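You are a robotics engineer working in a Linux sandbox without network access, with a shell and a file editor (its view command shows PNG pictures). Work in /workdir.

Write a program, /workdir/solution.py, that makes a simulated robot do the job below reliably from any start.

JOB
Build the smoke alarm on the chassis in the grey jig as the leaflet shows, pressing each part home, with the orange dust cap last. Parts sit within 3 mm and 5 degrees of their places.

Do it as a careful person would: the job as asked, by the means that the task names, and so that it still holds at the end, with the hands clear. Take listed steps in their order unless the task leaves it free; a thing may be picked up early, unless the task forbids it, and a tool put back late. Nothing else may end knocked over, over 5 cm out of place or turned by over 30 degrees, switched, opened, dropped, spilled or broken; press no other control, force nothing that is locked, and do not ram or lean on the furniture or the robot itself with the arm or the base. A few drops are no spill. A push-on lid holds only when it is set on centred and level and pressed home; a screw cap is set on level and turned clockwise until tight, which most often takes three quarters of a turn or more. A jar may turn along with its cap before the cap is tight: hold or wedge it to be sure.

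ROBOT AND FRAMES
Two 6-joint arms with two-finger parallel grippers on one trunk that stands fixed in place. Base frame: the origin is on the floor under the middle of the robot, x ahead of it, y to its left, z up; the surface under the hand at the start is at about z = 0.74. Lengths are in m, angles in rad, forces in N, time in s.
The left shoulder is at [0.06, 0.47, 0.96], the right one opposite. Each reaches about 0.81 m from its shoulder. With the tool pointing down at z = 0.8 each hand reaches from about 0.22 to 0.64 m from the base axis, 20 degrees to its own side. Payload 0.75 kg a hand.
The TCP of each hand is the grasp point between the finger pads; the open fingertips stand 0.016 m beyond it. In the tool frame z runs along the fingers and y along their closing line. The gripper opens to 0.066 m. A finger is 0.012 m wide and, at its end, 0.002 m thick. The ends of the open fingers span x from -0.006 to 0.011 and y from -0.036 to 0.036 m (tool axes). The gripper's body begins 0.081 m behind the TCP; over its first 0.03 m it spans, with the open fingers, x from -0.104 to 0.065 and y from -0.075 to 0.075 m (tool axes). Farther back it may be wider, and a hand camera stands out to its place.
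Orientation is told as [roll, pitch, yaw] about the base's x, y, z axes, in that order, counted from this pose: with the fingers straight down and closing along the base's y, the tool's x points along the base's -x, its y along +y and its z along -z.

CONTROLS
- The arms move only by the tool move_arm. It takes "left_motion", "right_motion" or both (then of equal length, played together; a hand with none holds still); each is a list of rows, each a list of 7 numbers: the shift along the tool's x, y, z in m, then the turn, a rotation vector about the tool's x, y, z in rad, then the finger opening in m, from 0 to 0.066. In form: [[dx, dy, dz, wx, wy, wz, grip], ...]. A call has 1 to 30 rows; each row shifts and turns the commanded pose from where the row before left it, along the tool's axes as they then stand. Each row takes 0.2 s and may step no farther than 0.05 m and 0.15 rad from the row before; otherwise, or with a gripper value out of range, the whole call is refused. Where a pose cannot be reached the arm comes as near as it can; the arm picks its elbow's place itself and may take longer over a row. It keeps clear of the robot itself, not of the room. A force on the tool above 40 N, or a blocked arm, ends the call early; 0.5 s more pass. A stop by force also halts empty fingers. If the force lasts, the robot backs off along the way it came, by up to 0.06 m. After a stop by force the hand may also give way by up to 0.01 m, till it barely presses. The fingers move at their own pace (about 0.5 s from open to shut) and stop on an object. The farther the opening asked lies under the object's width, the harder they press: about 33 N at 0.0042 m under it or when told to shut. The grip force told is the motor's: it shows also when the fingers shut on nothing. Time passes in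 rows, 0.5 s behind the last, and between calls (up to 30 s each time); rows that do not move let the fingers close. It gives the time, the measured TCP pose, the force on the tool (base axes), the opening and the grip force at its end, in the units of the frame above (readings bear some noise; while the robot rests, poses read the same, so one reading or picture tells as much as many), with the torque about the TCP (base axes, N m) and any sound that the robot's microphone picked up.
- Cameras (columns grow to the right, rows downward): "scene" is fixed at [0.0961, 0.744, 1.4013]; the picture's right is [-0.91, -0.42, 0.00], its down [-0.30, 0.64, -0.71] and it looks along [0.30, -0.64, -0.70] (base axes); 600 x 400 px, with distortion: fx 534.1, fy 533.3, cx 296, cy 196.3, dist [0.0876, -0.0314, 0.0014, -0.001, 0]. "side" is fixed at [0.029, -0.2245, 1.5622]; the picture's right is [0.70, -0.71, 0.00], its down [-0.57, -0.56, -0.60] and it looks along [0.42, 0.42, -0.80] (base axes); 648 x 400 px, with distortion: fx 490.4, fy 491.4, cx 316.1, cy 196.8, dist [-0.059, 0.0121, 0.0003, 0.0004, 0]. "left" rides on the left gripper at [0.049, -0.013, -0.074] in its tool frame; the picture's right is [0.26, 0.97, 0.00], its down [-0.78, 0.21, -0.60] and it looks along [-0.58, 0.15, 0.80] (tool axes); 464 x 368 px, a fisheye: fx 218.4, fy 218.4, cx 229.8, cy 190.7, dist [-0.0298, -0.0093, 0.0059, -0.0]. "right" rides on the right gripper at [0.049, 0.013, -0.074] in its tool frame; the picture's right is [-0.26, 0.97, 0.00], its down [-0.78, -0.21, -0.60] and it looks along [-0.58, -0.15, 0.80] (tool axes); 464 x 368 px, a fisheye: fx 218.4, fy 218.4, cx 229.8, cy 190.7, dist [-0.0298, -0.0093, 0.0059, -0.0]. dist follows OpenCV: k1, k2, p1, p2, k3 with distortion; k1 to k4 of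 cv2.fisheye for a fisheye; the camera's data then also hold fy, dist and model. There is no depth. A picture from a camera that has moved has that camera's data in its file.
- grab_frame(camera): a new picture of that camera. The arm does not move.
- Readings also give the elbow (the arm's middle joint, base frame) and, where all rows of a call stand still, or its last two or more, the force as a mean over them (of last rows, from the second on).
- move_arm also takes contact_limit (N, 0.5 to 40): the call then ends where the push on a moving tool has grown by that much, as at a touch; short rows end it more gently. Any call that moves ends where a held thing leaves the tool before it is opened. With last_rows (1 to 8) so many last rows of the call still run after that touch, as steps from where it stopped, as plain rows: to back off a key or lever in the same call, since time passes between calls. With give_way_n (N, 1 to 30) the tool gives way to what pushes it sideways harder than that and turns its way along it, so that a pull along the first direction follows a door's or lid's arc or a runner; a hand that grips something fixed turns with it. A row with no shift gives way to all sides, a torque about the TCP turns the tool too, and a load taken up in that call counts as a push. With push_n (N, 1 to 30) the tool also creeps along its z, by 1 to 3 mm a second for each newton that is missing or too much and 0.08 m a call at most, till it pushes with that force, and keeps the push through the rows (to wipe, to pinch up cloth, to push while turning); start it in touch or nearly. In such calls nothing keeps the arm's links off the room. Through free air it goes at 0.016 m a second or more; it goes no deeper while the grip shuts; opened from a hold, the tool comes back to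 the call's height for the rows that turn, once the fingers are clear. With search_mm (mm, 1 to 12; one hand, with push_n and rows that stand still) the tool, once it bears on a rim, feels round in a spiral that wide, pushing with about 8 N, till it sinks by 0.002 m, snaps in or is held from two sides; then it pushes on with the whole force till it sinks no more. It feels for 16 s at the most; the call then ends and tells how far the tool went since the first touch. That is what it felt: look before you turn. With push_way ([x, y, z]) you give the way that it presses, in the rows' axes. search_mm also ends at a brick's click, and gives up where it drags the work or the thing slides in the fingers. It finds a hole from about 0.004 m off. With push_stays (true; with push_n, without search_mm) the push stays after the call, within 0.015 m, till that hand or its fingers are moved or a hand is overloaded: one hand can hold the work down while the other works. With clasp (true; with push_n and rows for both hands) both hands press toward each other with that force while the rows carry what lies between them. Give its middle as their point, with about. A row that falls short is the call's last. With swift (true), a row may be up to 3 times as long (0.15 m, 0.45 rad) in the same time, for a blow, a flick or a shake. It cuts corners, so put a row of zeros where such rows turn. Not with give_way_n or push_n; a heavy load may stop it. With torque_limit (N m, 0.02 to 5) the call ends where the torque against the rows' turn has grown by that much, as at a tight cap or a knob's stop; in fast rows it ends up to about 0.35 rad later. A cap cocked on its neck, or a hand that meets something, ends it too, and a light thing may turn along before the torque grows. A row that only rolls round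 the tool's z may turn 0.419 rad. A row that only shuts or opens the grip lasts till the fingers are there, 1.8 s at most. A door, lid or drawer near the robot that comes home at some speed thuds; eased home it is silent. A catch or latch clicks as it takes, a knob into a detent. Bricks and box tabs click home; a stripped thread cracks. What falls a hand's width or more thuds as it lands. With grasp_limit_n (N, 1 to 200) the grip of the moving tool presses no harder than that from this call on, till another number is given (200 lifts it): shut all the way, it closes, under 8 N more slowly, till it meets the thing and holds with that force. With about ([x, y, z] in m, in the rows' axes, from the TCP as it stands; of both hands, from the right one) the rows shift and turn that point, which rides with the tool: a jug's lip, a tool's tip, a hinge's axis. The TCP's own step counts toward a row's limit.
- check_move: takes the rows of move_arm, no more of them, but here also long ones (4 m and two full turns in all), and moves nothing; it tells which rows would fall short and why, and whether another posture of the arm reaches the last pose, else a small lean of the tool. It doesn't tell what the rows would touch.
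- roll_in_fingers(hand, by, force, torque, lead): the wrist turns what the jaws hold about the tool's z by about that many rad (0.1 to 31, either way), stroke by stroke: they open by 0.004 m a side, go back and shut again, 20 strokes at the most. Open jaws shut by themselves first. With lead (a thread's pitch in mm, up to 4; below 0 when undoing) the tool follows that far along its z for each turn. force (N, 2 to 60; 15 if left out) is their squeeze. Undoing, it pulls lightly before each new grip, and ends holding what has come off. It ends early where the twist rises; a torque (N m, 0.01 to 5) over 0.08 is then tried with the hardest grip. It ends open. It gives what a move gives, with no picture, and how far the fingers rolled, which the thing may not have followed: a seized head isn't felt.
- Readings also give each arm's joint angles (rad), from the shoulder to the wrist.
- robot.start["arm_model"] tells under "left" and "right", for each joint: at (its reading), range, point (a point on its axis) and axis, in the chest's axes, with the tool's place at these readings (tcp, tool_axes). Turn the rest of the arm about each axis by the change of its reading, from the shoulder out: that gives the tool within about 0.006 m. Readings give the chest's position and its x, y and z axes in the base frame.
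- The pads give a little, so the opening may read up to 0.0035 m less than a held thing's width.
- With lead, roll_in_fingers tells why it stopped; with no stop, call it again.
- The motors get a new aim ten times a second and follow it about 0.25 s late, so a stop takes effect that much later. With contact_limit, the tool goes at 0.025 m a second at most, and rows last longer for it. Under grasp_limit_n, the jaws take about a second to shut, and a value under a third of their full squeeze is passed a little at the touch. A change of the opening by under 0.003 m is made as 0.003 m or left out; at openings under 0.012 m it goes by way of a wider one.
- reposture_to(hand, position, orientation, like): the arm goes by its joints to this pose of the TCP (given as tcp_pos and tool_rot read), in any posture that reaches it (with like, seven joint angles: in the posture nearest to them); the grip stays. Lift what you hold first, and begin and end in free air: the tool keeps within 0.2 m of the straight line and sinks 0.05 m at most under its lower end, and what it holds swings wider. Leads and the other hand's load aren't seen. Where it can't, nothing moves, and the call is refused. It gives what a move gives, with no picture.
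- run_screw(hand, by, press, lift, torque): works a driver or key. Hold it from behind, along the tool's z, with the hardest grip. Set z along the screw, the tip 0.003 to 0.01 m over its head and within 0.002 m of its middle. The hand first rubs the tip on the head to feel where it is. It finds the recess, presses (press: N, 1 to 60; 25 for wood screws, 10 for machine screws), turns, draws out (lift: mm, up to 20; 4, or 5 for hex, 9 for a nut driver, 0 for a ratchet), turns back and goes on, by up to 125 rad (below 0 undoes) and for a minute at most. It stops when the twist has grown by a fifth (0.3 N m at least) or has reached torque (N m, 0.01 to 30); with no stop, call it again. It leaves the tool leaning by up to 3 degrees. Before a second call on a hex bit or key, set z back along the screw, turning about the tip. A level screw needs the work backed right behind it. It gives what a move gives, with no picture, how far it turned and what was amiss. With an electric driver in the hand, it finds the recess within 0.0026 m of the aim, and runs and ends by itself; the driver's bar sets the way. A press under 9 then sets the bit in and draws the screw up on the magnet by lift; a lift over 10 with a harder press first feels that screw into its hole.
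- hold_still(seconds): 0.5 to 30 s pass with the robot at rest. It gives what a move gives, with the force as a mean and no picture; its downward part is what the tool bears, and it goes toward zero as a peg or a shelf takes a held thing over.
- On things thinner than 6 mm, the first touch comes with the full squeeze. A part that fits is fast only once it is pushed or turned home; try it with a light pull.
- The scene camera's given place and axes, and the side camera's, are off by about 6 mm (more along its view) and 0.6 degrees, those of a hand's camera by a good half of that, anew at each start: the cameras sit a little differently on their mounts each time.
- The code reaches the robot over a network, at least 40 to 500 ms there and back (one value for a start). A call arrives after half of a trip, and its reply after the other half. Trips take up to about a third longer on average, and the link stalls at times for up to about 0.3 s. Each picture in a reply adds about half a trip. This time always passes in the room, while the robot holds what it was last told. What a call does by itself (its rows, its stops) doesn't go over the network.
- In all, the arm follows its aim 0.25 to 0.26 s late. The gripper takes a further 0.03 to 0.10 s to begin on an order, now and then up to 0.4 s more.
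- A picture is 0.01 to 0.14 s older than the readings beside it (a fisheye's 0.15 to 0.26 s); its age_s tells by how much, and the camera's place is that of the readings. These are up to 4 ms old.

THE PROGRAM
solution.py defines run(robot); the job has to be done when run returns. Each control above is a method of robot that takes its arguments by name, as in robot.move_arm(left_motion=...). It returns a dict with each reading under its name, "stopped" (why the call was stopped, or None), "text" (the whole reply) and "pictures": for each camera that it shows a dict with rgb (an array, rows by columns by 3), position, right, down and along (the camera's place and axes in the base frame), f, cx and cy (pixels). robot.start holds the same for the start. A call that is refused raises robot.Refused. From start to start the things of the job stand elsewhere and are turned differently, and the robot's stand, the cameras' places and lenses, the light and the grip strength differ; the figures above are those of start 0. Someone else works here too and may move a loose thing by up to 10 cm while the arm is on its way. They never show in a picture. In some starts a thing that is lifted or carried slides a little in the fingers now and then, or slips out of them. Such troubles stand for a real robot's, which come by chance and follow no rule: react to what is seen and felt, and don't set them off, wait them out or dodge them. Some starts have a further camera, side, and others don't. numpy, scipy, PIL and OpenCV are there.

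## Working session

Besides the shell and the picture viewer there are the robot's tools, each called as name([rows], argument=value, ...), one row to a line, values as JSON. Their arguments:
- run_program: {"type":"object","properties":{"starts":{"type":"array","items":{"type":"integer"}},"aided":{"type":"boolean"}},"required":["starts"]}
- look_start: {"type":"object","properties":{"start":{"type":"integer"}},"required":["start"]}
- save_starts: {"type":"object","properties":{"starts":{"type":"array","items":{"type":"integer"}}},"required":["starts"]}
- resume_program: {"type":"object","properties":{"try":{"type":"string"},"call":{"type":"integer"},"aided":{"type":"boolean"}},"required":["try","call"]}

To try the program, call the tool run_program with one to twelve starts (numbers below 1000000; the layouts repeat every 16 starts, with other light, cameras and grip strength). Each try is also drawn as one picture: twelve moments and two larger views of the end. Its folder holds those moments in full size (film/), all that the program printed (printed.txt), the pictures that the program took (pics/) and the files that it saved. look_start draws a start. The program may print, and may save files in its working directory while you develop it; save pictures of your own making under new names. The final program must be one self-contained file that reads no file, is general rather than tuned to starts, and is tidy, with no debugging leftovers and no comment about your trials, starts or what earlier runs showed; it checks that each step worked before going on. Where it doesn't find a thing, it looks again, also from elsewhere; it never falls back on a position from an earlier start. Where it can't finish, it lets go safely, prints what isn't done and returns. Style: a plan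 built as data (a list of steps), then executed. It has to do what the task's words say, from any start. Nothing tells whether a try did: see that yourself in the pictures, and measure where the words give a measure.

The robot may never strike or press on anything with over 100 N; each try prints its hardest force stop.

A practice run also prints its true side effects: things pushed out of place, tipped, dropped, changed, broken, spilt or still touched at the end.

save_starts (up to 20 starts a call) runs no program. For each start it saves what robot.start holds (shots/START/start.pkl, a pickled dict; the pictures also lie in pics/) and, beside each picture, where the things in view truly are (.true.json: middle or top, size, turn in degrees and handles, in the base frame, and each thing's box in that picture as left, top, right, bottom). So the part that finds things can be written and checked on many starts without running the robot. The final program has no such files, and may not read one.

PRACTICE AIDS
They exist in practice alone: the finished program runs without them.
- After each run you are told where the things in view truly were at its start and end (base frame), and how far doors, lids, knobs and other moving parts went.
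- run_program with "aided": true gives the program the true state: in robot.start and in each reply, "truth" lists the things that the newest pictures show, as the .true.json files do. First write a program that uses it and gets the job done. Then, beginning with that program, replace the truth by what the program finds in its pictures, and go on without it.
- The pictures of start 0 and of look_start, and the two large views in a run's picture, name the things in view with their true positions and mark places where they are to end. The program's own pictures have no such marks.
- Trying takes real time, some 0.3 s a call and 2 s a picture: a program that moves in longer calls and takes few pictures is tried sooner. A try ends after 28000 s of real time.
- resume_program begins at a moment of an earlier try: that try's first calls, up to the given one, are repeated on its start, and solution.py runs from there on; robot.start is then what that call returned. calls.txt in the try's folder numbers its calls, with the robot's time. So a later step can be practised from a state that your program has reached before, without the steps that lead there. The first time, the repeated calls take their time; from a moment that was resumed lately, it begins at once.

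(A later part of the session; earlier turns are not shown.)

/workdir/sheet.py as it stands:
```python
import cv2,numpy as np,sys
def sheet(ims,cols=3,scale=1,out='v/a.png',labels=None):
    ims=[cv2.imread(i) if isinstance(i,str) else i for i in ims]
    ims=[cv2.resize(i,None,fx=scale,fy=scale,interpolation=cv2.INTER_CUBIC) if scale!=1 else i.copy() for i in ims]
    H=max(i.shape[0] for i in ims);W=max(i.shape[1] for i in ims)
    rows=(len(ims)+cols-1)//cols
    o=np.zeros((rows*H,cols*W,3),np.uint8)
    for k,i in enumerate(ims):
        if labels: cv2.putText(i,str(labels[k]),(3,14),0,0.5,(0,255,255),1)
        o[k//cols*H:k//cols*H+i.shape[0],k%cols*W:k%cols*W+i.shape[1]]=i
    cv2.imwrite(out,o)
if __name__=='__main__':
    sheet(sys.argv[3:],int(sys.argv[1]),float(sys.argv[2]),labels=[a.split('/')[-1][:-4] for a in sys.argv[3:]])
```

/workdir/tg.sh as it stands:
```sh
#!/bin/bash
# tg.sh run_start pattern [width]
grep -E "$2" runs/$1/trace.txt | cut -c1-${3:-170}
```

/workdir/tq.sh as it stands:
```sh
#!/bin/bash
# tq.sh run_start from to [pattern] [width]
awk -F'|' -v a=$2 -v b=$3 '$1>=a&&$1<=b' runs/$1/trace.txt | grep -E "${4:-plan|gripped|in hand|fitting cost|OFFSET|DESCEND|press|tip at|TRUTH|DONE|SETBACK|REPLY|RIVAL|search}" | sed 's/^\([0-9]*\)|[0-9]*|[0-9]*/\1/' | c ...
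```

run_program(starts=[20,29,21,24], aided=true)

```text
start 20: the program ran to its end; ended at 623 s after 484 calls; force stops 0; side effects: none; picture: runs/022_start20/film.png
truly, at the start (base frame, m): insect screen middle [0.611, -0.17, 0.749], turned -157.0 degrees; test plunger middle [0.395, 0.201, 0.756], turned -142.0 degrees; red light pipe middle [0.41, -0.246, 0.761], turned 90.0 degrees; small circuit board middle [0.343, 0.007, 0.755], turned -76.0 degrees; blue light emitter middle [0.309, -0.1, 0.744], turned 30.0 degrees; yellow light sensor middle [0.409, -0.127, 0.744], turned 142.0 degrees; lithium cell middle [0.543, -0.232, 0.754], turned -13.0 degrees; brass horn middle [0.553, 0.058, 0.747], turned 96.0 degrees; smoke chamber middle [0.604, 0.15, 0.753], turned 23.0 degrees; alarm cover middle [0.505, 0.164, 0.764], turned -89.0 degrees; orange dust cap middle [0.442, 0.051, 0.75], turned 82.0 degrees; pink parts holder middle [0.44, -0.215, 0.747], turned -90.0 degrees; pink board rest middle [0.329, 0.068, 0.747], turned -86.0 degrees; alarm chassis middle [0.52, -0.06, 0.758], turned -90.0 degrees; main circuit board middle [0.465, -0.615, 0.769], turned -90.0 degrees; standby battery middle [0.575, -0.57, 0.771], turned -88.0 degrees
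truly, at the end (base frame, m): insect screen middle [0.611, -0.17, 0.749], turned -157.0 degrees; test plunger middle [0.486, -0.041, 0.773], turned 84.0 degrees; red light pipe middle [0.486, -0.08, 0.772], turned 105.0 degrees; small circuit board middle [0.343, 0.007, 0.755], turned -76.0 degrees; blue light emitter middle [0.309, -0.1, 0.744], turned 30.0 degrees; yellow light sensor middle [0.409, -0.127, 0.744], turned 142.0 degrees; lithium cell middle [0.543, -0.233, 0.754], turned -12.0 degrees; brass horn middle [0.553, 0.058, 0.747], turned 96.0 degrees; smoke chamber middle [0.604, 0.15, 0.753], turned 23.0 degrees; alarm cover middle [0.52, -0.06, 0.782], turned -90.0 degrees; orange dust cap middle [0.52, -0.06, 0.798], turned 64.0 degrees; brown shipping carton right bottom flap middle [0.338, 0.54, 0.745], turned to -0.0 degrees (shut 90.0, open 0.0); red tape gun middle [0.474, 0.312, 0.769], turned 5.0 degrees; brown shipping carton back bottom flap middle [0.334, 0.575, 0.752], turned to 0.0 degrees (shut 90.0, open 0.0); pink parts holder middle [0.44, -0.216, 0.747], turned -90.0 degrees; main circuit board middle [0.465, -0.615, 0.769], turned -90.0 degrees
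truly, parts that move: brown shipping carton right bottom flap turns from 90 (shut) to 0 (open) degrees: -0 at the start, -0 to -0 on the way, -0 at the end; brown shipping carton back bottom flap turns from 90 (shut) to 0 (open) degrees: 0 at the start, 0 to 0 on the way, 0 at the end; brown shipping carton right wall turns from 90 (shut) to 0 (open) degrees: 2 at the start, 2 to 2 on the way, 2 at the end; brown shipping carton back wall turns from 90 (shut) to 0 (open) degrees: 178 at the start, 178 to 178 on the way, 178 at the end; brown shipping carton back top flap turns from 90 (shut) to 0 (open) degrees: 0 at the start, 0 to 0 on the way, 0 at the end; brown shipping carton right top flap turns from 90 (shut) to 0 (open) degrees: -0 at the start, -0 to -0 on the way, -0 at the end

start 29: the program ran to its end; ended at 525 s after 319 calls; force stops 0; side effects: none; picture: runs/022_start29/film.png
truly, at the start (base frame, m): insect screen middle [0.411, 0.015, 0.755], turned 156.0 degrees; test plunger middle [0.436, 0.225, 0.756], turned 157.0 degrees; red light pipe middle [0.41, -0.046, 0.761], turned 90.0 degrees; small circuit board middle [0.342, 0.131, 0.747], turned 173.0 degrees; blue light emitter middle [0.419, 0.302, 0.744], turned -99.0 degrees; yellow light sensor middle [0.419, 0.124, 0.744], turned -101.0 degrees; lithium cell middle [0.281, -0.04, 0.748], turned 41.0 degrees; brass horn middle [0.434, -0.104, 0.747], turned 82.0 degrees; smoke chamber middle [0.603, -0.074, 0.753], turned 162.0 degrees; alarm cover middle [0.528, 0.314, 0.764], turned 147.0 degrees; orange dust cap middle [0.364, 0.375, 0.75], turned 103.0 degrees; pink parts holder middle [0.44, -0.015, 0.747], turned -90.0 degrees; alarm chassis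 middle [0.52, 0.14, 0.758], turned -90.0 degrees; pink board rest middle [0.325, 0.27, 0.747], turned -90.0 degrees; red tape gun middle [0.473, 0.512, 0.769], turned 5.0 degrees; alarm leaflet middle [0.766, 0.194, 0.873], turned -90.0 degrees
truly, at the end (base frame, m): insect screen middle [0.411, 0.015, 0.755], turned 156.0 degrees; test plunger middle [0.436, 0.225, 0.756], turned 157.0 degrees; red light pipe middle [0.41, -0.046, 0.761], turned 90.0 degrees; small circuit board middle [0.342, 0.131, 0.747], turned 173.0 degrees; blue light emitter middle [0.419, 0.302, 0.744], turned -99.0 degrees; yellow light sensor middle [0.419, 0.124, 0.744], turned -101.0 degrees; lithium cell middle [0.281, -0.04, 0.748], turned 41.0 degrees; brass horn middle [0.434, -0.104, 0.747], turned 82.0 degrees; smoke chamber middle [0.603, -0.074, 0.753], turned 162.0 degrees; alarm cover middle [0.52, 0.14, 0.782], turned -89.0 degrees; orange dust cap middle [0.52, 0.14, 0.798], turned 162.0 degrees; main circuit board middle [0.465, -0.415, 0.769], turned -90.0 degrees; pink board rest middle [0.325, 0.27, 0.747], turned -90.0 degrees; dark board rest middle [0.465, -0.415, 0.747], turned -90.0 degrees; red tape gun middle [0.473, 0.512, 0.769], turned 5.0 degrees; standby battery middle [0.575, -0.37, 0.771], turned -88.0 degrees
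truly, parts that move: brown shipping carton right bottom flap turns from 90 (shut) to 0 (open) degrees: -0 at the start, -0 to -0 on the way, -0 at the end

start 21: the program ran to its end; ended at 2927 s after 2547 calls; force stops 0; side effects: ab chassis was pushed out of place; ab chassis was dropped, not set down; picture: runs/022_start21/film.png
truly, at the start (base frame, m): insect screen middle [0.444, -0.149, 0.749], turned -123.0 degrees; test plunger middle [0.391, -0.067, 0.762], turned -104.0 degrees; red light pipe middle [0.36, -0.096, 0.761], turned 90.0 degrees; small circuit board middle [0.282, 0.258, 0.761], turned -109.0 degrees; blue light emitter middle [0.561, 0.027, 0.744], turned 20.0 degrees; yellow light sensor middle [0.374, 0.186, 0.744], turned 36.0 degrees; lithium cell middle [0.35, 0.061, 0.748], turned -17.0 degrees; brass horn middle [0.326, -0.008, 0.753], turned 7.0 degrees; smoke chamber middle [0.277, -0.109, 0.759], turned -5.0 degrees; alarm cover middle [0.475, 0.271, 0.764], turned 28.0 degrees; orange dust cap middle [0.288, 0.119, 0.75], turned 2.0 degrees; pink parts holder middle [0.39, -0.065, 0.747], turned -90.0 degrees; pink board rest middle [0.282, 0.257, 0.747], turned -109.0 degrees; alarm chassis middle [0.47, 0.09, 0.758], turned -90.0 degrees; main circuit board middle [0.415, -0.465, 0.769], turned -90.0 degrees; standby battery middle [0.525, -0.42, 0.771], turned -88.0 degrees
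truly, at the end (base frame, m): insect screen middle [0.455, 0.203, 0.768], turned -17.0 degrees; test plunger middle [0.568, 0.194, 0.745], turned -180.0 degrees; red light pipe middle [0.546, 0.184, 0.743], turned -57.0 degrees; small circuit board middle [0.455, 0.203, 0.761], turned -78.0 degrees; blue light emitter middle [0.461, 0.204, 0.764], turned -78.0 degrees; yellow light sensor middle [0.448, 0.201, 0.764], turned 102.0 degrees; lithium cell middle [0.448, 0.232, 0.763], turned -78.0 degrees; brass horn middle [0.461, 0.173, 0.765], turned 65.0 degrees; smoke chamber middle [0.455, 0.203, 0.769], turned 12.0 degrees; alarm cover middle [0.469, 0.093, 0.777], turned -90.0 degrees; orange dust cap middle [0.469, 0.093, 0.794], turned -5.0 degrees; main circuit board middle [0.415, -0.465, 0.769], turned -90.0 degrees; red tape gun middle [0.424, 0.462, 0.769], turned 5.0 degrees; dark board rest middle [0.415, -0.465, 0.747], turned -90.0 degrees; pink board rest middle [0.282, 0.257, 0.747], turned -109.0 degrees; standby battery middle [0.525, -0.42, 0.771], turned -88.0 degrees
truly, parts that move: brown shipping carton right bottom flap turns from 90 (shut) to 0 (open) degrees: -0 at the start, -0 to -0 on the way, -0 at the end; brown shipping carton right wall turns from 90 (shut) to 0 (open) degrees: 2 at the start, 2 to 2 on the way, 2 at the end
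FAILED test plunger the test plunger cannot go in as it is held
FAILED cover the cover has turned in the fingers

start 24: the program ran to its end; ended at 6019 s after 4023 calls; force stops 1, the hardest at 40 N; side effects: ab button on the floor; picture: runs/022_start24/film.png
truly, at the start (base frame, m): insect screen middle [0.632, -0.163, 0.749], turned 74.0 degrees; test plunger middle [0.397, -0.093, 0.756], turned -58.0 degrees; red light pipe middle [0.422, -0.23, 0.761], turned 84.0 degrees; small circuit board middle [0.307, -0.042, 0.747], turned -97.0 degrees; blue light emitter middle [0.387, -0.035, 0.744], turned 148.0 degrees; yellow light sensor middle [0.299, -0.206, 0.744], turned 99.0 degrees; lithium cell middle [0.38, -0.313, 0.748], turned 89.0 degrees; brass horn middle [0.326, -0.136, 0.748], turned 85.0 degrees; smoke chamber middle [0.414, 0.022, 0.753], turned 180.0 degrees; alarm cover middle [0.577, 0.119, 0.764], turned 178.0 degrees; orange dust cap middle [0.395, 0.096, 0.75], turned -74.0 degrees; pink parts holder middle [0.455, -0.202, 0.747], turned -96.0 degrees; pink board rest middle [0.325, 0.07, 0.747], turned -90.0 degrees; alarm chassis middle [0.52, -0.06, 0.758], turned -90.0 degrees; red tape gun middle [0.474, 0.312, 0.769], turned 5.0 degrees; main circuit board middle [0.465, -0.615, 0.769], turned -90.0 degrees
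truly, at the end (base frame, m): insect screen middle [0.509, -0.06, 0.779], turned 66.0 degrees; test plunger middle [0.251, 0.093, 0.005], turned -64.0 degrees; red light pipe middle [0.47, -0.053, 0.777], turned 43.0 degrees; small circuit board middle [0.51, -0.06, 0.772], turned -131.0 degrees; blue light emitter middle [0.514, -0.065, 0.774], turned 48.0 degrees; yellow light sensor middle [0.427, -0.051, 0.744], turned 2.0 degrees; lithium cell middle [0.529, -0.038, 0.776], turned -131.0 degrees; brass horn middle [0.261, -0.062, 0.748], turned 75.0 degrees; smoke chamber middle [0.509, -0.061, 0.779], turned 138.0 degrees; alarm cover middle [0.511, -0.063, 0.79], turned -92.0 degrees; orange dust cap middle [0.331, -0.032, 0.75], turned 161.0 degrees; red tape gun middle [0.474, 0.312, 0.769], turned 5.0 degrees; brown shipping carton right bottom flap middle [0.338, 0.54, 0.745], turned to -0.0 degrees (shut 90.0, open 0.0); brown shipping carton back bottom flap middle [0.334, 0.575, 0.752], turned to 0.0 degrees (shut 90.0, open 0.0); brown shipping carton right wall middle [0.44, 0.54, 0.745], turned to 2.0 degrees (shut 90.0, open 0.0); brown shipping carton back wall middle [0.44, 0.575, 0.752], turned to 178.0 degrees (shut 90.0, open 0.0)
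truly, parts that move: brown shipping carton right bottom flap turns from 90 (shut) to 0 (open) degrees: -0 at the start, -0 to -0 on the way, -0 at the end; brown shipping carton back bottom flap turns from 90 (shut) to 0 (open) degrees: 0 at the start, 0 to 0 on the way, 0 at the end; brown shipping carton right wall turns from 90 (shut) to 0 (open) degrees: 2 at the start, 2 to 2 on the way, 2 at the end; brown shipping carton back wall turns from 90 (shut) to 0 (open) degrees: 178 at the start, 178 to 178 on the way, 178 at the end; brown shipping carton back top flap turns from 90 (shut) to 0 (open) degrees: 0 at the start, 0 to 0 on the way, 0 at the end; brown shipping carton right top flap turns from 90 (shut) to 0 (open) degrees: -0 at the start, -0 to -0 on the way, -0 at the end
FAILED yellow sensor the yellow sensor cannot go in as it is held
FAILED horn the horn is not where it was
FAILED test plunger the test plunger is not where it was
FAILED cover the cover has turned in the fingers
FAILED dust cap the dust cap has turned in the fingers
```

```bash
cd /workdir; ./tg.sh 022_start21 'DONE|SETBACK|RIVAL|search|plan' 150 | head -120
```

```text
27|137|64 plan circuit board left cost 2.5 0.9 via False
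53|242|70 DONE circuit board True
55|251|72 plan yellow sensor left cost 22.33 0 via [293 189 744.1]
63|310|75 plan yellow sensor left cost 15.3 2.62 via [389 321 748]
71|367|76 plan yellow sensor left cost 0.07 0 via False
98|454|88 DONE yellow sensor True
100|467|92 plan blue emitter left cost 29.13 4.03 via [293 189 744.1]
108|528|96 plan blue emitter left cost 16.72 2.62 via [293 189 748]
116|587|97 plan blue emitter left cost 0.62 0.57 via False
142|674|107 DONE blue emitter True
144|682|110 plan cell left cost 0.79 0.75 via False
148|708|111 SETBACK stopped in row 3 (left hand): the held thing left the tool; the commanded pose is now the measured one 
150|719|112 plan cell left cost 1.15 0.54 via False
154|741|113 SETBACK stopped in row 3 (left hand): the held thing left the tool; the commanded pose is now the measured one 
156|750|114 plan cell left cost 2.63 2.02 via False
181|831|122 DONE cell True
183|839|123 plan horn left cost 1.2 1.08 via False
212|933|136 DONE horn True
214|943|137 plan smoke chamber left cost 0.77 0.25 via False
238|1023|149 DONE smoke chamber True
240|1036|150 plan insect screen right cost 7.14 1.67 via False
266|1130|163 DONE insect screen False
268|1138|164 plan light pipe left cost 1.86 0.63 via False
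302|1245|180 DONE light pipe False
304|1255|181 plan test plunger left cost 1.32 0.8 via False
338|1368|197 plan test plunger left cost 0.29 0.29 via False
348|1403|200 SETBACK the test plunger has turned in the fingers 
351|1430|202 plan test plunger left cost 0 0 via False
380|1523|215 plan test plunger left cost 0.72 0.59 via False
387|1560|218 SETBACK the test plunger has turned in the fingers 
391|1586|220 plan test plunger left cost 0 0 via False
398|1618|222 SETBACK the test plunger has turned in the fingers 
402|1645|224 plan test plunger left cost 60.88 5.26 via [293 189 744.5]
407|1684|225 SETBACK there is no place for the test plunger 
407|1688|225 SETBACK the test plunger cannot go in as it is held 
407|1690|225 SETBACK the test plunger cannot go in as it is held 
407|1693|225 SETBACK the test plunger cannot go in as it is held 
407|1695|226 SETBACK the test plunger cannot go in as it is held 
407|1698|226 SETBACK the test plunger cannot go in as it is held 
407|1701|226 SETBACK the test plunger cannot go in as it is held 
407|1704|226 SETBACK the test plunger cannot go in as it is held 
407|1706|226 SETBACK the test plunger cannot go in as it is held 
407|1708|226 SETBACK the test plunger cannot go in as it is held 
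409|1735|229 plan cover left cost 0.1 0.07 via False
443|1846|244 plan cover left cost 0 0 via False
483|1977|270 SETBACK the cover has turned in the fingers 
487|2008|275 plan cover left cost 0.28 0.15 via False
519|2115|291 plan cover left cost 0 0 via False
571|2275|323 plan cover left cost 0.01 0 via False
600|2414|339 plan cover left cost 0.01 0 via False
628|2509|353 plan cover left cost 0.01 0 via False
665|2668|370 plan cover left cost 0.01 0 via False
700|2819|382 plan dust cap left cost 0 0 via False
732|2923|400 DONE dust cap True
```

```bash
cd /workdir && ./tg.sh 022_start24 'DONE|SETBACK|RIVAL|search|plan' 130 | head -70
```

```text
27|156|63 plan circuit board right cost 5.76 2.2 via False
58|307|71 DONE circuit board True
60|317|74 plan yellow sensor right cost 81.17 69.57 via [281 -291 748]
63|348|74 SETBACK the fingers missed the yellow sensor 
68|371|79 search yellow sensor 0.91 [303 -201 748]
70|383|83 plan yellow sensor right cost 24 0.02 via [269 -147 744.1]
78|453|88 plan yellow sensor right cost 16.9 2.56 via [425 -51 748]
86|531|90 plan yellow sensor right cost 1.75 0.38 via False
112|644|101 plan yellow sensor right cost 26.22 0.95 via [269 69 744.1]
120|704|105 plan yellow sensor left cost 17.14 2.92 via [269 -147 748]
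125|740|106 SETBACK the yellow sensor has turned in the fingers 
127|756|107 SETBACK the yellow sensor cannot go in as it is held 
127|761|107 SETBACK the yellow sensor cannot go in as it is held 
127|764|107 SETBACK the yellow sensor cannot go in as it is held 
127|770|107 SETBACK the yellow sensor cannot go in as it is held 
127|775|108 SETBACK the yellow sensor cannot go in as it is held 
127|779|108 SETBACK the yellow sensor cannot go in as it is held 
127|784|108 SETBACK the yellow sensor cannot go in as it is held 
127|789|108 SETBACK the yellow sensor cannot go in as it is held 
127|793|108 SETBACK the yellow sensor cannot go in as it is held 
127|798|109 SETBACK the yellow sensor cannot go in as it is held 
127|803|109 SETBACK the yellow sensor cannot go in as it is held 
127|808|109 SETBACK the yellow sensor cannot go in as it is held 
127|812|109 SETBACK the yellow sensor cannot go in as it is held 
129|843|112 plan blue emitter right cost 24.31 0 via [269 -147 744.1]
137|914|116 plan blue emitter right cost 17.31 2.56 via [269 -147 748]
145|1002|118 plan blue emitter right cost 2.2 0.58 via False
170|1105|129 DONE blue emitter True
172|1118|133 plan cell right cost 3.72 1.28 via False
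193|1213|142 DONE cell True
198|1228|145 search horn 0.93 [263 -59 748]
200|1238|148 plan horn right cost 14.55 1.68 via [413 -291 747]
201|1246|148 SETBACK the horn is not where it was 
207|1273|151 search horn 0.94 [263 -59 748]
208|1277|152 search horn 0.88 [281 125 748]
210|1293|152 plan horn right cost 1.65 1.16 via False
211|1297|153 SETBACK the horn is not where it was 
213|1316|154 plan horn right cost 1.41 0.92 via False
214|1320|154 SETBACK the horn is not where it was 
216|1339|155 plan horn right cost 1.5 1.01 via False
217|1342|155 SETBACK the horn is not where it was 
219|1361|156 plan horn right cost 1.48 0.99 via False
220|1365|156 SETBACK the horn is not where it was 
222|1383|157 plan horn right cost 1.46 0.97 via False
223|1387|158 SETBACK the horn is not where it was 
225|1405|158 plan horn right cost 1.5 1.01 via False
226|1409|159 SETBACK the horn is not where it was 
228|1428|160 plan horn right cost 3.24 2.34 via False
231|1467|160 SETBACK the fingers missed the horn 
235|1496|162 plan horn right cost 1.93 0.64 via False
237|1501|163 SETBACK the horn is not where it was 
239|1514|164 plan horn left cost 8.87 0.5 via [425 -51 747]
247|1593|167 plan horn right cost 0.74 0.25 via False
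248|1604|167 SETBACK the horn is not where it was 
250|1616|170 plan horn right cost 14.67 5.26 via [413 -291 747]
251|1629|170 SETBACK the horn is not where it was 
255|1653|172 SETBACK no hand can take the horn 
257|1667|173 SETBACK no hand can take the horn 
259|1680|175 plan horn right cost 0.74 0.25 via False
260|1686|175 SETBACK the horn is not where it was 
262|1698|178 plan horn right cost 21.53 0.04 via [269 -183 748]
263|1708|178 SETBACK the horn is not where it was 
265|1721|181 plan horn right cost 21.53 0.04 via [269 -183 748]
266|1729|181 SETBACK the horn is not where it was 
271|1748|184 search horn 0.89 [427 -53 748]
273|1758|185 plan horn right cost 0.74 0.25 via False
274|1762|185 SETBACK the horn is not where it was 
276|1775|188 plan horn right cost 21.47 0.04 via [413 -291 748]
277|1785|189 SETBACK the horn is not where it was 
281|1804|190 plan horn right cost 0.74 0.25 via False
```

```bash
cd /workdir && for s in 20 29 21 24; do echo $s $(ls runs/022_start$s/pics/*.png | wc -l) $(stat -c '%y' runs/022_start$s/trace.txt runs/022_start$s/film.png| cut -c12-19) $(tail -1 runs/022_start$s/trace.txt | cut -c1-20); done; ls runs/022_start24; ls -l --time-style=full-iso runs/022_start24/pics | awk '{print $7,$9}' | sed -n '2p;100p;400p;800p;1200p;1600p;$p'; ls -l --time-style=full-iso runs/022_start24/fits | awk '{print $7,$9}' | sed -n '2p;100p;400p;800p;1200p;1600p;$p'; du -sh runs; df -h /workdir | tail -1
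```

```text
20 155 01:57:45 00:00:00 151|622|106 mv r
29 100 01:53:40 00:00:00 96|525|88 mv l 1
21 736 03:15:55 00:00:00 732|2927|400 mv
24 1175 04:33:29 00:00:00 1171|6019|574 mv
calls.txt
film
film.png
fits
fits.pkl
moves.pkl
pics
printed.txt
solution.py
survey.pkl
trace.txt
00:00:00.000000000 000_left.json
00:00:00.000000000 1046_right.json
00:00:00.000000000 1499_right.json
00:00:00.000000000 2077_left.json
00:00:00.000000000 2720_left.json
00:00:00.000000000 3308_right.json
00:00:00.000000000 985_left.png
01:38:40.274130852 002_fingers.jpg
04:09:53.262023376 1000_chassis.jpg
04:30:52.850657120 1154_board.jpg
02:35:17.435157545 384_chassis.jpg
03:17:58.437302230 639_cover.jpg
03:48:32.364314934 831_chassis.jpg
04:09:49.172130478 999_chassis.jpg
2.1G	runs
/dev/vda        252G  3.7G   78G   5% /
```

```bash
cd /workdir && ./tq.sh 022_start21 266 352 'plan|gripped|in hand|fitting cost|OFFSET|DESCEND|press|tip at|TRUTH|truth|DONE|SETBACK|REPLY|RIVAL|search|SLID|DEPTH' 150
```

```text
266 TRUTH insect screen [471 91 34] -25 0 est-truth [-0.8 0 1.4] z axis [-0.01 -0.01 1]
266 DONE insect screen False
266 TRUTH insect screen [471 91 34] -25 0 est-truth [-1.1 -1 -0.2] z axis [0 -0 1]
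268 TRUTH light pipe [360 -96 21] 90 0 est-truth [3.1 -2.7 0.5] z axis [-0 0 1]
268 plan light pipe left cost 1.86 0.63 via False
271 gripped 4.7 hand in part [0.93 -1.88 18.95] [-0.45 1.05 -0.26] lean 22.38
273 in hand [-0.55 -0.25 -4.17] [-0.36 0 -0.93] 4.7
273   truth light pipe [359 -96 50] 89 0 est-truth [0.2 0.7 2.4] z axis [-0.01 0.01 1]
273 fitting cost 1.09 lean 21.27
274 OFFSET [1 -1.56 37.58] 0.51 False
274   truth light pipe [439 69 68] 105 0 est-truth [-1.9 -0.1 1.7] z axis [-0.01 0 1]
274 SLID? 2.8 0.94
275 in hand [-1.45 -0.29 -5.32] [-0.37 0 -0.93] 4.7
275   truth light pipe [327 67 52] 104 0 est-truth [-1 0.3 2.9] z axis [-0.01 0.01 1]
276 OFFSET [0.6 6.32 32.67] 0.47 False
276   truth light pipe [438 77 62] 105 1 est-truth [-1.1 -0.4 2.8] z axis [0.01 -0.01 1]
277 OFFSET [-0.78 -1.73 23.89] 0.29 False
277   truth light pipe [437 69 53] 105 1 est-truth [-1.6 -0.2 3] z axis [0 0 1]
277 SLID? 3.38 0.93
278 in hand [-0.59 -0.29 -3.44] [-0.34 0 -0.94] 4.7
278   truth light pipe [437 68 53] 105 1 est-truth [-1.4 0.6 1] z axis [-0.02 0.02 1]
278 DESCEND [0 0 0]
279 OFFSET [0.64 -2.34 22.18] 1.81 False
279   truth light pipe [438 68 53] 104 1 est-truth [-1.6 0.5 1.3] z axis [-0.02 0.02 1]
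280 OFFSET [0.09 -0.43 21.41] 1.29 False
280   truth light pipe [437 70 53] 105 1 est-truth [-1.1 0.2 0.5] z axis [-0.02 0.01 1]
281 OFFSET [0.1 -0.7 19.1] 1.28 False
281   truth light pipe [437 70 50] 105 1 est-truth [-1.1 -0.1 1.2] z axis [-0.02 0.01 1]
282 OFFSET [0.01 -1.7 18.07] 1.33 False
282   truth light pipe [437 69 49] 105 1 est-truth [-1.1 0 1.2] z axis [-0.02 0.01 1]
283 OFFSET [-0.99 1.46 15.86] 0.83 False
283   truth light pipe [436 72 47] 105 2 est-truth [-1.1 -0 0.9] z axis [-0.01 -0 1]
284 OFFSET [0.71 -0.9 16.78] 1.33 False
284   truth light pipe [438 70 48] 105 1 est-truth [-1.5 -0.3 0.9] z axis [-0.02 0.01 1]
285 OFFSET [-1.24 -1 16.1] 0.85 False
285   truth light pipe [436 70 47] 104 1 est-truth [-1.4 -0.4 1.2] z axis [-0.01 0 1]
286 OFFSET [-0.24 0.63 15.53] 0.99 False
286   truth light pipe [437 71 46] 105 2 est-truth [-1.4 0.2 1.6] z axis [-0.02 -0 1]
287 OFFSET [-0.44 0.65 14.7] 0.95 False
287   truth light pipe [437 71 46] 105 2 est-truth [-1.6 0.2 0.8] z axis [-0.02 -0 1]
288 OFFSET [-0.25 -1.1 14.68] 0.93 False
288   truth light pipe [437 69 46] 105 1 est-truth [-1.4 0.6 0.7] z axis [-0.01 0 1]
289 OFFSET [-0.39 0.81 13.63] 0.99 False
289   truth light pipe [437 71 45] 105 2 est-truth [-1.6 0.3 0.7] z axis [-0.02 -0.01 1]
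290 OFFSET [-0.97 1.4 12.44] 0.92 False
290   truth light pipe [436 72 43] 105 2 est-truth [-1.1 -0.1 1.5] z axis [-0.01 -0.01 1]
291 OFFSET [0.18 -0.1 12.61] 1.06 False
291   truth light pipe [437 70 44] 105 1 est-truth [-1 0.5 0.7] z axis [-0.02 -0 1]
292 OFFSET [0.99 -1.36 12.39] 1.24 False
292   truth light pipe [438 69 43] 105 1 est-truth [-1.3 0.3 1.4] z axis [-0.02 0 1]
293 OFFSET [0.81 -0.16 11.61] 1.29 False
293   truth light pipe [438 70 43] 105 1 est-truth [-1.5 0.4 0.7] z axis [-0.02 -0 1]
294 OFFSET [-1.01 0.32 8.62] 0.9 False
294   truth light pipe [436 70 39] 105 2 est-truth [-1.2 0.9 1.7] z axis [-0.01 -0.01 1]
295 OFFSET [0.17 -0.6 6.46] 1.1 False
295   truth light pipe [437 69 37] 105 1 est-truth [-1.1 1 1.5] z axis [-0.02 -0 1]
296 OFFSET [-0.1 -0.59 2.62] 1.09 False
296   truth light pipe [437 69 33] 104 1 est-truth [-1.4 1 1.6] z axis [-0.02 -0 1]
297 OFFSET [-0.01 -0.69 1.43] 1.14 False
297   truth light pipe [437 69 32] 104 1 est-truth [-1.3 0.9 1.4] z axis [-0.02 -0 1]
298 OFFSET [-0.06 -0.69 1.49] 1.12 False
298   truth light pipe [437 69 32] 104 1 est-truth [-1.3 0.9 1.5] z axis [-0.02 -0 1]
298 press 8 [0.3 -0.5 10.6]
299 OFFSET [-0.54 -0.65 1.63] 0.99 False
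299   truth light pipe [436 69 32] 105 2 est-truth [-0.8 0.9 1.6] z axis [-0.02 -0 1]
299 SLID? 2.94 0.88
300 in hand [0.99 -0.65 -3.6] [-0.32 0 -0.95] 4.7
300   truth light pipe [436 69 32] 105 2 est-truth [-2.2 1.5 1.3] z axis [-0.03 0.01 1]
300 DEPTH [-1.72 -0.3 1.34] False
302 TRUTH light pipe [436 70 32] 105 0 est-truth [1.2 1.9 -4.4] z axis [0 -0 1]
302 DONE light pipe False
302 TRUTH light pipe [436 70 32] 105 0 est-truth [0 0.6 0] z axis [-0 -0 1]
304 TRUTH test plunger [391 -68 22] -103 0 est-truth [0.8 -0.9 -0.1] z axis [-0 -0 1]
304 plan test plunger left cost 1.32 0.8 via False
307 gripped 7.7 hand in part [-0.14 -1.06 19.03] [0.47 0.5 0.56] lean 15.37
309 in hand [-0.88 0.2 -2.21] [-0.26 -0 -0.97] 7.7
309   truth test plunger [390 -69 52] -103 1 est-truth [1.2 -2.2 -0.7] z axis [-0.01 0.01 1]
309 fitting cost 0.5 lean 14.93
310 OFFSET [0.91 -1.16 39.97] 0.49 False
310   truth test plunger [436 109 74] -88 1 est-truth [1 -0.4 -1.4] z axis [-0.01 0.01 1]
310 SLID? 8.28 0.39
311 in hand [-1.36 0.28 -1.08] [-0.25 -0 -0.97] 7.7
311   truth test plunger [335 136 51] -88 0 est-truth [1.3 -1.9 -2.3] z axis [-0.01 0.01 1]
312 OFFSET [-0.22 1.45 34.25] 0.31 False
312   truth test plunger [434 112 70] -88 1 est-truth [2 -0.9 -3.2] z axis [-0 -0.01 1]
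313 OFFSET [0.68 -0.55 24.29] 0.09 False
313   truth test plunger [435 111 60] -88 1 est-truth [1.9 -1.8 -3.1] z axis [-0 0 1]
313 SLID? 1.12 0.68
313 DESCEND [0 0 0]
314 OFFSET [0.52 -0.6 21.3] 0.14 False
314   truth test plunger [435 110 57] -88 1 est-truth [1.7 -0.9 -3.1] z axis [-0 0 1]
315 OFFSET [-0.58 0.08 17.38] 0.18 False
315   truth test plunger [434 111 53] -88 1 est-truth [1.6 -1.2 -3] z axis [0 0 1]
316 OFFSET [-0.46 0.3 15.73] 0.04 False
316   truth test plunger [434 111 51] -88 1 est-truth [1.7 -1 -2.7] z axis [-0 -0 1]
317 OFFSET [-1.46 0.3 13.78] 0.22 False
317   truth test plunger [433 111 49] -89 1 est-truth [1.8 -1 -2.6] z axis [0 -0 1]
318 OFFSET [0.86 -0.54 13.87] 0.38 False
318   truth test plunger [435 111 49] -88 1 est-truth [2 -1.8 -2.5] z axis [-0.01 0 1]
319 OFFSET [-1.54 0.38 12.6] 0.13 False
319   truth test plunger [433 111 48] -89 1 est-truth [1.7 -1 -2.8] z axis [0 -0 1]
320 OFFSET [-1.15 0.4 12.33] 0.11 False
320   truth test plunger [433 111 48] -89 1 est-truth [2.1 -0.9 -3.1] z axis [-0 -0 1]
321 OFFSET [0.02 1.08 12.08] 0.36 False
321   truth test plunger [434 112 47] -88 1 est-truth [2.2 -1.3 -2.3] z axis [-0.01 -0 1]
322 OFFSET [1.14 0.02 12.29] 0.51 False
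322   truth test plunger [435 111 48] -88 1 est-truth [2.2 -1.3 -3.1] z axis [-0.01 -0 1]
323 OFFSET [-0.49 0.02 11.9] 0.11 False
323   truth test plunger [434 111 47] -88 1 est-truth [1.7 -1.3 -2.5] z axis [-0 0 1]
324 OFFSET [-0.09 -0.6 11.48] 0.28 False
324   truth test plunger [434 110 47] -88 1 est-truth [2 -0.9 -2.9] z axis [-0.01 0 1]
325 OFFSET [0.64 -1.28 9] 0.44 False
325   truth test plunger [435 110 44] -88 1 est-truth [1.7 -1.5 -2.4] z axis [-0.01 0.01 1]
326 OFFSET [1.22 -1.02 8.44] 0.61 False
326   truth test plunger [435 111 43] -89 1 est-truth [1.2 -1.3 -2] z axis [-0.01 0 1]
327 OFFSET [0.51 -0.87 8.23] 0.41 False
327   truth test plunger [434 111 43] -89 1 est-truth [1.6 -1.2 -2.2] z axis [-0.01 -0 1]
328 OFFSET [0.54 -0.92 8.16] 0.39 False
328   truth test plunger [434 111 43] -89 1 est-truth [1.6 -1.2 -2.3] z axis [-0.01 -0 1]
329 OFFSET [0.94 -1.33 7.88] 0.49 False
329   truth test plunger [435 110 43] -89 1 est-truth [1 -0.6 -2.5] z axis [-0.01 0 1]
330 OFFSET [0.87 -1.2 7.61] 0.41 False
330   truth test plunger [435 110 43] -88 1 est-truth [1 -0.5 -2.8] z axis [-0.01 -0 1]
331 OFFSET [-0.42 -0.18 1.71] 0.51 False
331   truth test plunger [434 111 37] -88 4 est-truth [0.8 -0.6 -2.7] z axis [-0 -0.01 1]
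332 OFFSET [-0.43 -0.31 -2.48] 0.5 False
332   truth test plunger [434 111 33] -88 4 est-truth [0.8 -0.7 -2.9] z axis [0 -0.01 1]
333 OFFSET [-0.09 -0.62 -2.48] 0.4 False
333   truth test plunger [435 110 32] -88 4 est-truth [0.1 -1 -1.9] z axis [-0 -0.01 1]
334 OFFSET [0.01 -0.62 -2.51] 0.42 False
334   truth test plunger [435 110 32] -88 4 est-truth [0.2 -1 -2] z axis [-0 -0.01 1]
334 press 8 [3.8 -3.8 10.6]
335 OFFSET [0.17 -0.83 -2.17] 0.26 False
335   truth test plunger [435 110 33] -88 4 est-truth [0.3 -1.1 -2.6] z axis [-0 -0 1]
335 SLID? 3.13 0.69
336 in hand [-2.49 0.18 -4.31] [-0.28 0 -0.96] 7.7
336   truth test plunger [435 110 33] -88 4 est-truth [0.2 -1.3 0.8] z axis [0.02 -0.03 1]
336 DEPTH [-0.39 -0.57 1.27] False
338 TRUTH test plunger [436 109 33] -88 0 est-truth [0.3 0.5 -9.8] z axis [-0 -0 1]
338 plan test plunger left cost 0.29 0.29 via False
341 gripped 7.6 hand in part [-0.7 0.92 19.2] [0.91 -0.71 0.3] lean 0.28
343 in hand [1.12 0.36 -4.52] [-0.01 -0 -1] 7.6
343   truth test plunger [434 112 61] -88 1 est-truth [1.4 -0.3 -3.3] z axis [-0.01 -0.01 1]
343 fitting cost 0.04 lean 0.63
344 OFFSET [-0.6 -2.18 37.79] 0.28 False
344   truth test plunger [435 107 73] 85 0 est-truth [0.6 0.6 -2.6] z axis [0 0.01 1]
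344 SLID? 4.21 0.32
345 in hand [-0.44 0.18 -3.79] [-0 -0 -1] 7.6
345   truth test plunger [346 104 55] 84 0 est-truth [1.3 -0.6 -3.1] z axis [-0.01 0.01 1]
346 OFFSET [-0.91 7.03 31.79] 0.79 False
346   truth test plunger [434 116 68] 85 1 est-truth [1.5 0.7 -3.6] z axis [0.01 -0.01 1]
347 OFFSET [1.36 -3.22 24.99] 0.34 False
347   truth test plunger [436 107 62] 85 0 est-truth [1.5 -0.4 -4.4] z axis [-0.01 0 1]
347 SLID? 2.65 0.62
348 SETBACK the test plunger has turned in the fingers 
349 SLID? 1.13 0.95
351 TRUTH test plunger [411 193 16] 77 0 est-truth [1 -0.4 -0.1] z axis [0 0 1]
351 plan test plunger left cost 0 0 via False
```

```bash
cd /workdir && ./tq.sh 022_start21 336 349 'fit |recognise|rest|TRUTH|truth' 150 | grep -v 'chassis\|board'; ls runs/022_start21/fits | grep -E '^(33[5-9]|34[0-9])_plunger'; cat mont.py | head -20; cat pv.py
```

```text
336   fit 336 test plunger held px 5.35 e 0.71 c 0.85 d [-0.6 -0.2 3.9] [5.1 10.3 0.7]
336   truth test plunger [435 110 33] -88 4 est-truth [0.2 -1.3 0.8] z axis [0.02 -0.03 1]
337   recognise test plunger [[0.13 0.09] [0.12 0.08] [0.76 0.64] [0.75 0.64]]
337   fit 337 test plunger  px 6.14 e 0.93 c 0.81 d [-2.3 1.7 -0.1] [-1.6 1.2 0.2]
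338   fit 338 test plunger  px 9.21 e 0.96 c 0.95 d [2.3 0.1 -9.3] [3.5 -24.4 -0.9]
338 rest test plunger [0.49] 7.32 [-1.53 5.2 0]
338 TRUTH test plunger [436 109 33] -88 0 est-truth [0.3 0.5 -9.8] z axis [-0 -0 1]
339   fit 339 test plunger  px 3.79 e 0.88 c 0.95 d [2 -0.5 3] [-0.4 -0.8 0.9]
340   fit 340 test plunger  px 3.87 e 0.96 c 0.98 d [-2.6 -0.2 3.9] [0.4 0 -0.3]
341   fit 341 test plunger  px 4.13 e 0.96 c 0.99 d [-1 -0.1 4.1] [0.3 0.4 -0.5]
342   fit 342 test plunger held px 2.38 e 0.95 c 0.95 d [1.2 -0.9 0.3] [-3.1 -12.5 -0.6]
343   fit 343 test plunger held px 3.34 e 0.8 c 0.94 d [0.2 0.7 3.8] [-0.8 -0.3 -0]
343   truth test plunger [434 112 61] -88 1 est-truth [1.4 -0.3 -3.3] z axis [-0.01 -0.01 1]
344   truth test plunger [435 107 73] 85 0 est-truth [0.6 0.6 -2.6] z axis [0 0.01 1]
344   fit 344 test plunger held px 4.56 e 0.32 c 0.74 d [1.2 -0.4 2.2] [-1 0.3 -0]
345   fit 345 test plunger held px 6.13 e 0.97 c 0.96 d [2.1 -0.6 -1.5] [-0 -2.5 0]
345   truth test plunger [346 104 55] 84 0 est-truth [1.3 -0.6 -3.1] z axis [-0.01 0.01 1]
346   truth test plunger [434 116 68] 85 1 est-truth [1.5 0.7 -3.6] z axis [0.01 -0.01 1]
347   truth test plunger [436 107 62] 85 0 est-truth [1.5 -0.4 -4.4] z axis [-0.01 0 1]
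347   fit 347 test plunger held px 5.01 e 0.62 c 0.19 d [0.3 -0.5 -2.4] [-1 6.9 0.2]
348   fit 348 test plunger held px 5.96 e 0.56 c 0.2 d [0.6 -0.3 -3.2] [-0.4 8.4 0.1]
348   fit 348 test plunger held px 10.69 e 0.57 c 0.37 d [-1.8 -0.4 -8.8] [1.9 -16.7 1]
349   fit 349 test plunger held px 5.01 e 0.95 c 0.95 d [-1.1 0.3 1.9] [-1.7 -3.1 0]
335_plunger.jpg
336_plunger.jpg
337_plunger.jpg
338_plunger.jpg
339_plunger.jpg
340_plunger.jpg
341_plunger.jpg
342_plunger.jpg
343_plunger.jpg
344_plunger.jpg
345_plunger.jpg
347_plunger.jpg
348_plunger.jpg
349_plunger.jpg
import pickle, cv2, numpy as np, sys
def load(i): return pickle.load(open(f'shots/{i}/start.pkl','rb'))
for i in range(16):
    s=load(i); print(i,{c:(p['rgb'].shape, np.round(p['position'],2).tolist(), p['f']) for c,p in s['pictures'].items() if c in('scene','side')}, s['left_tcp_pos'], s['right_tcp_pos'], s['pictures']['left']['rgb'].shape,s['pictures']['left']['f'])
s=load(0)
im=s['pictures']['side']['rgb'][0:220,360:590]
cv2.imwrite('v/a.png',cv2.resize(im[:,:,::-1],None,fx=5,fy=5,interpolation=cv2.INTER_CUBIC))
"pv.py run n n n : the program's pictures by their trace number"
import sys,glob,cv2
from sheet import sheet
F=[f for f in sorted(glob.glob(f'runs/{sys.argv[1]}/pics/*.png'),key=lambda f:int(f.split('/')[-1].split('_')[0])) if not f.split('/')[-1].startswith('000') and ('left' in f or 'right' in f)]
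N=[int(a) for a in sys.argv[2:]]
sheet([cv2.convertScaleAbs(cv2.imread(F[n-1]),alpha=1.3) for n in N],3,1,labels=N)
```

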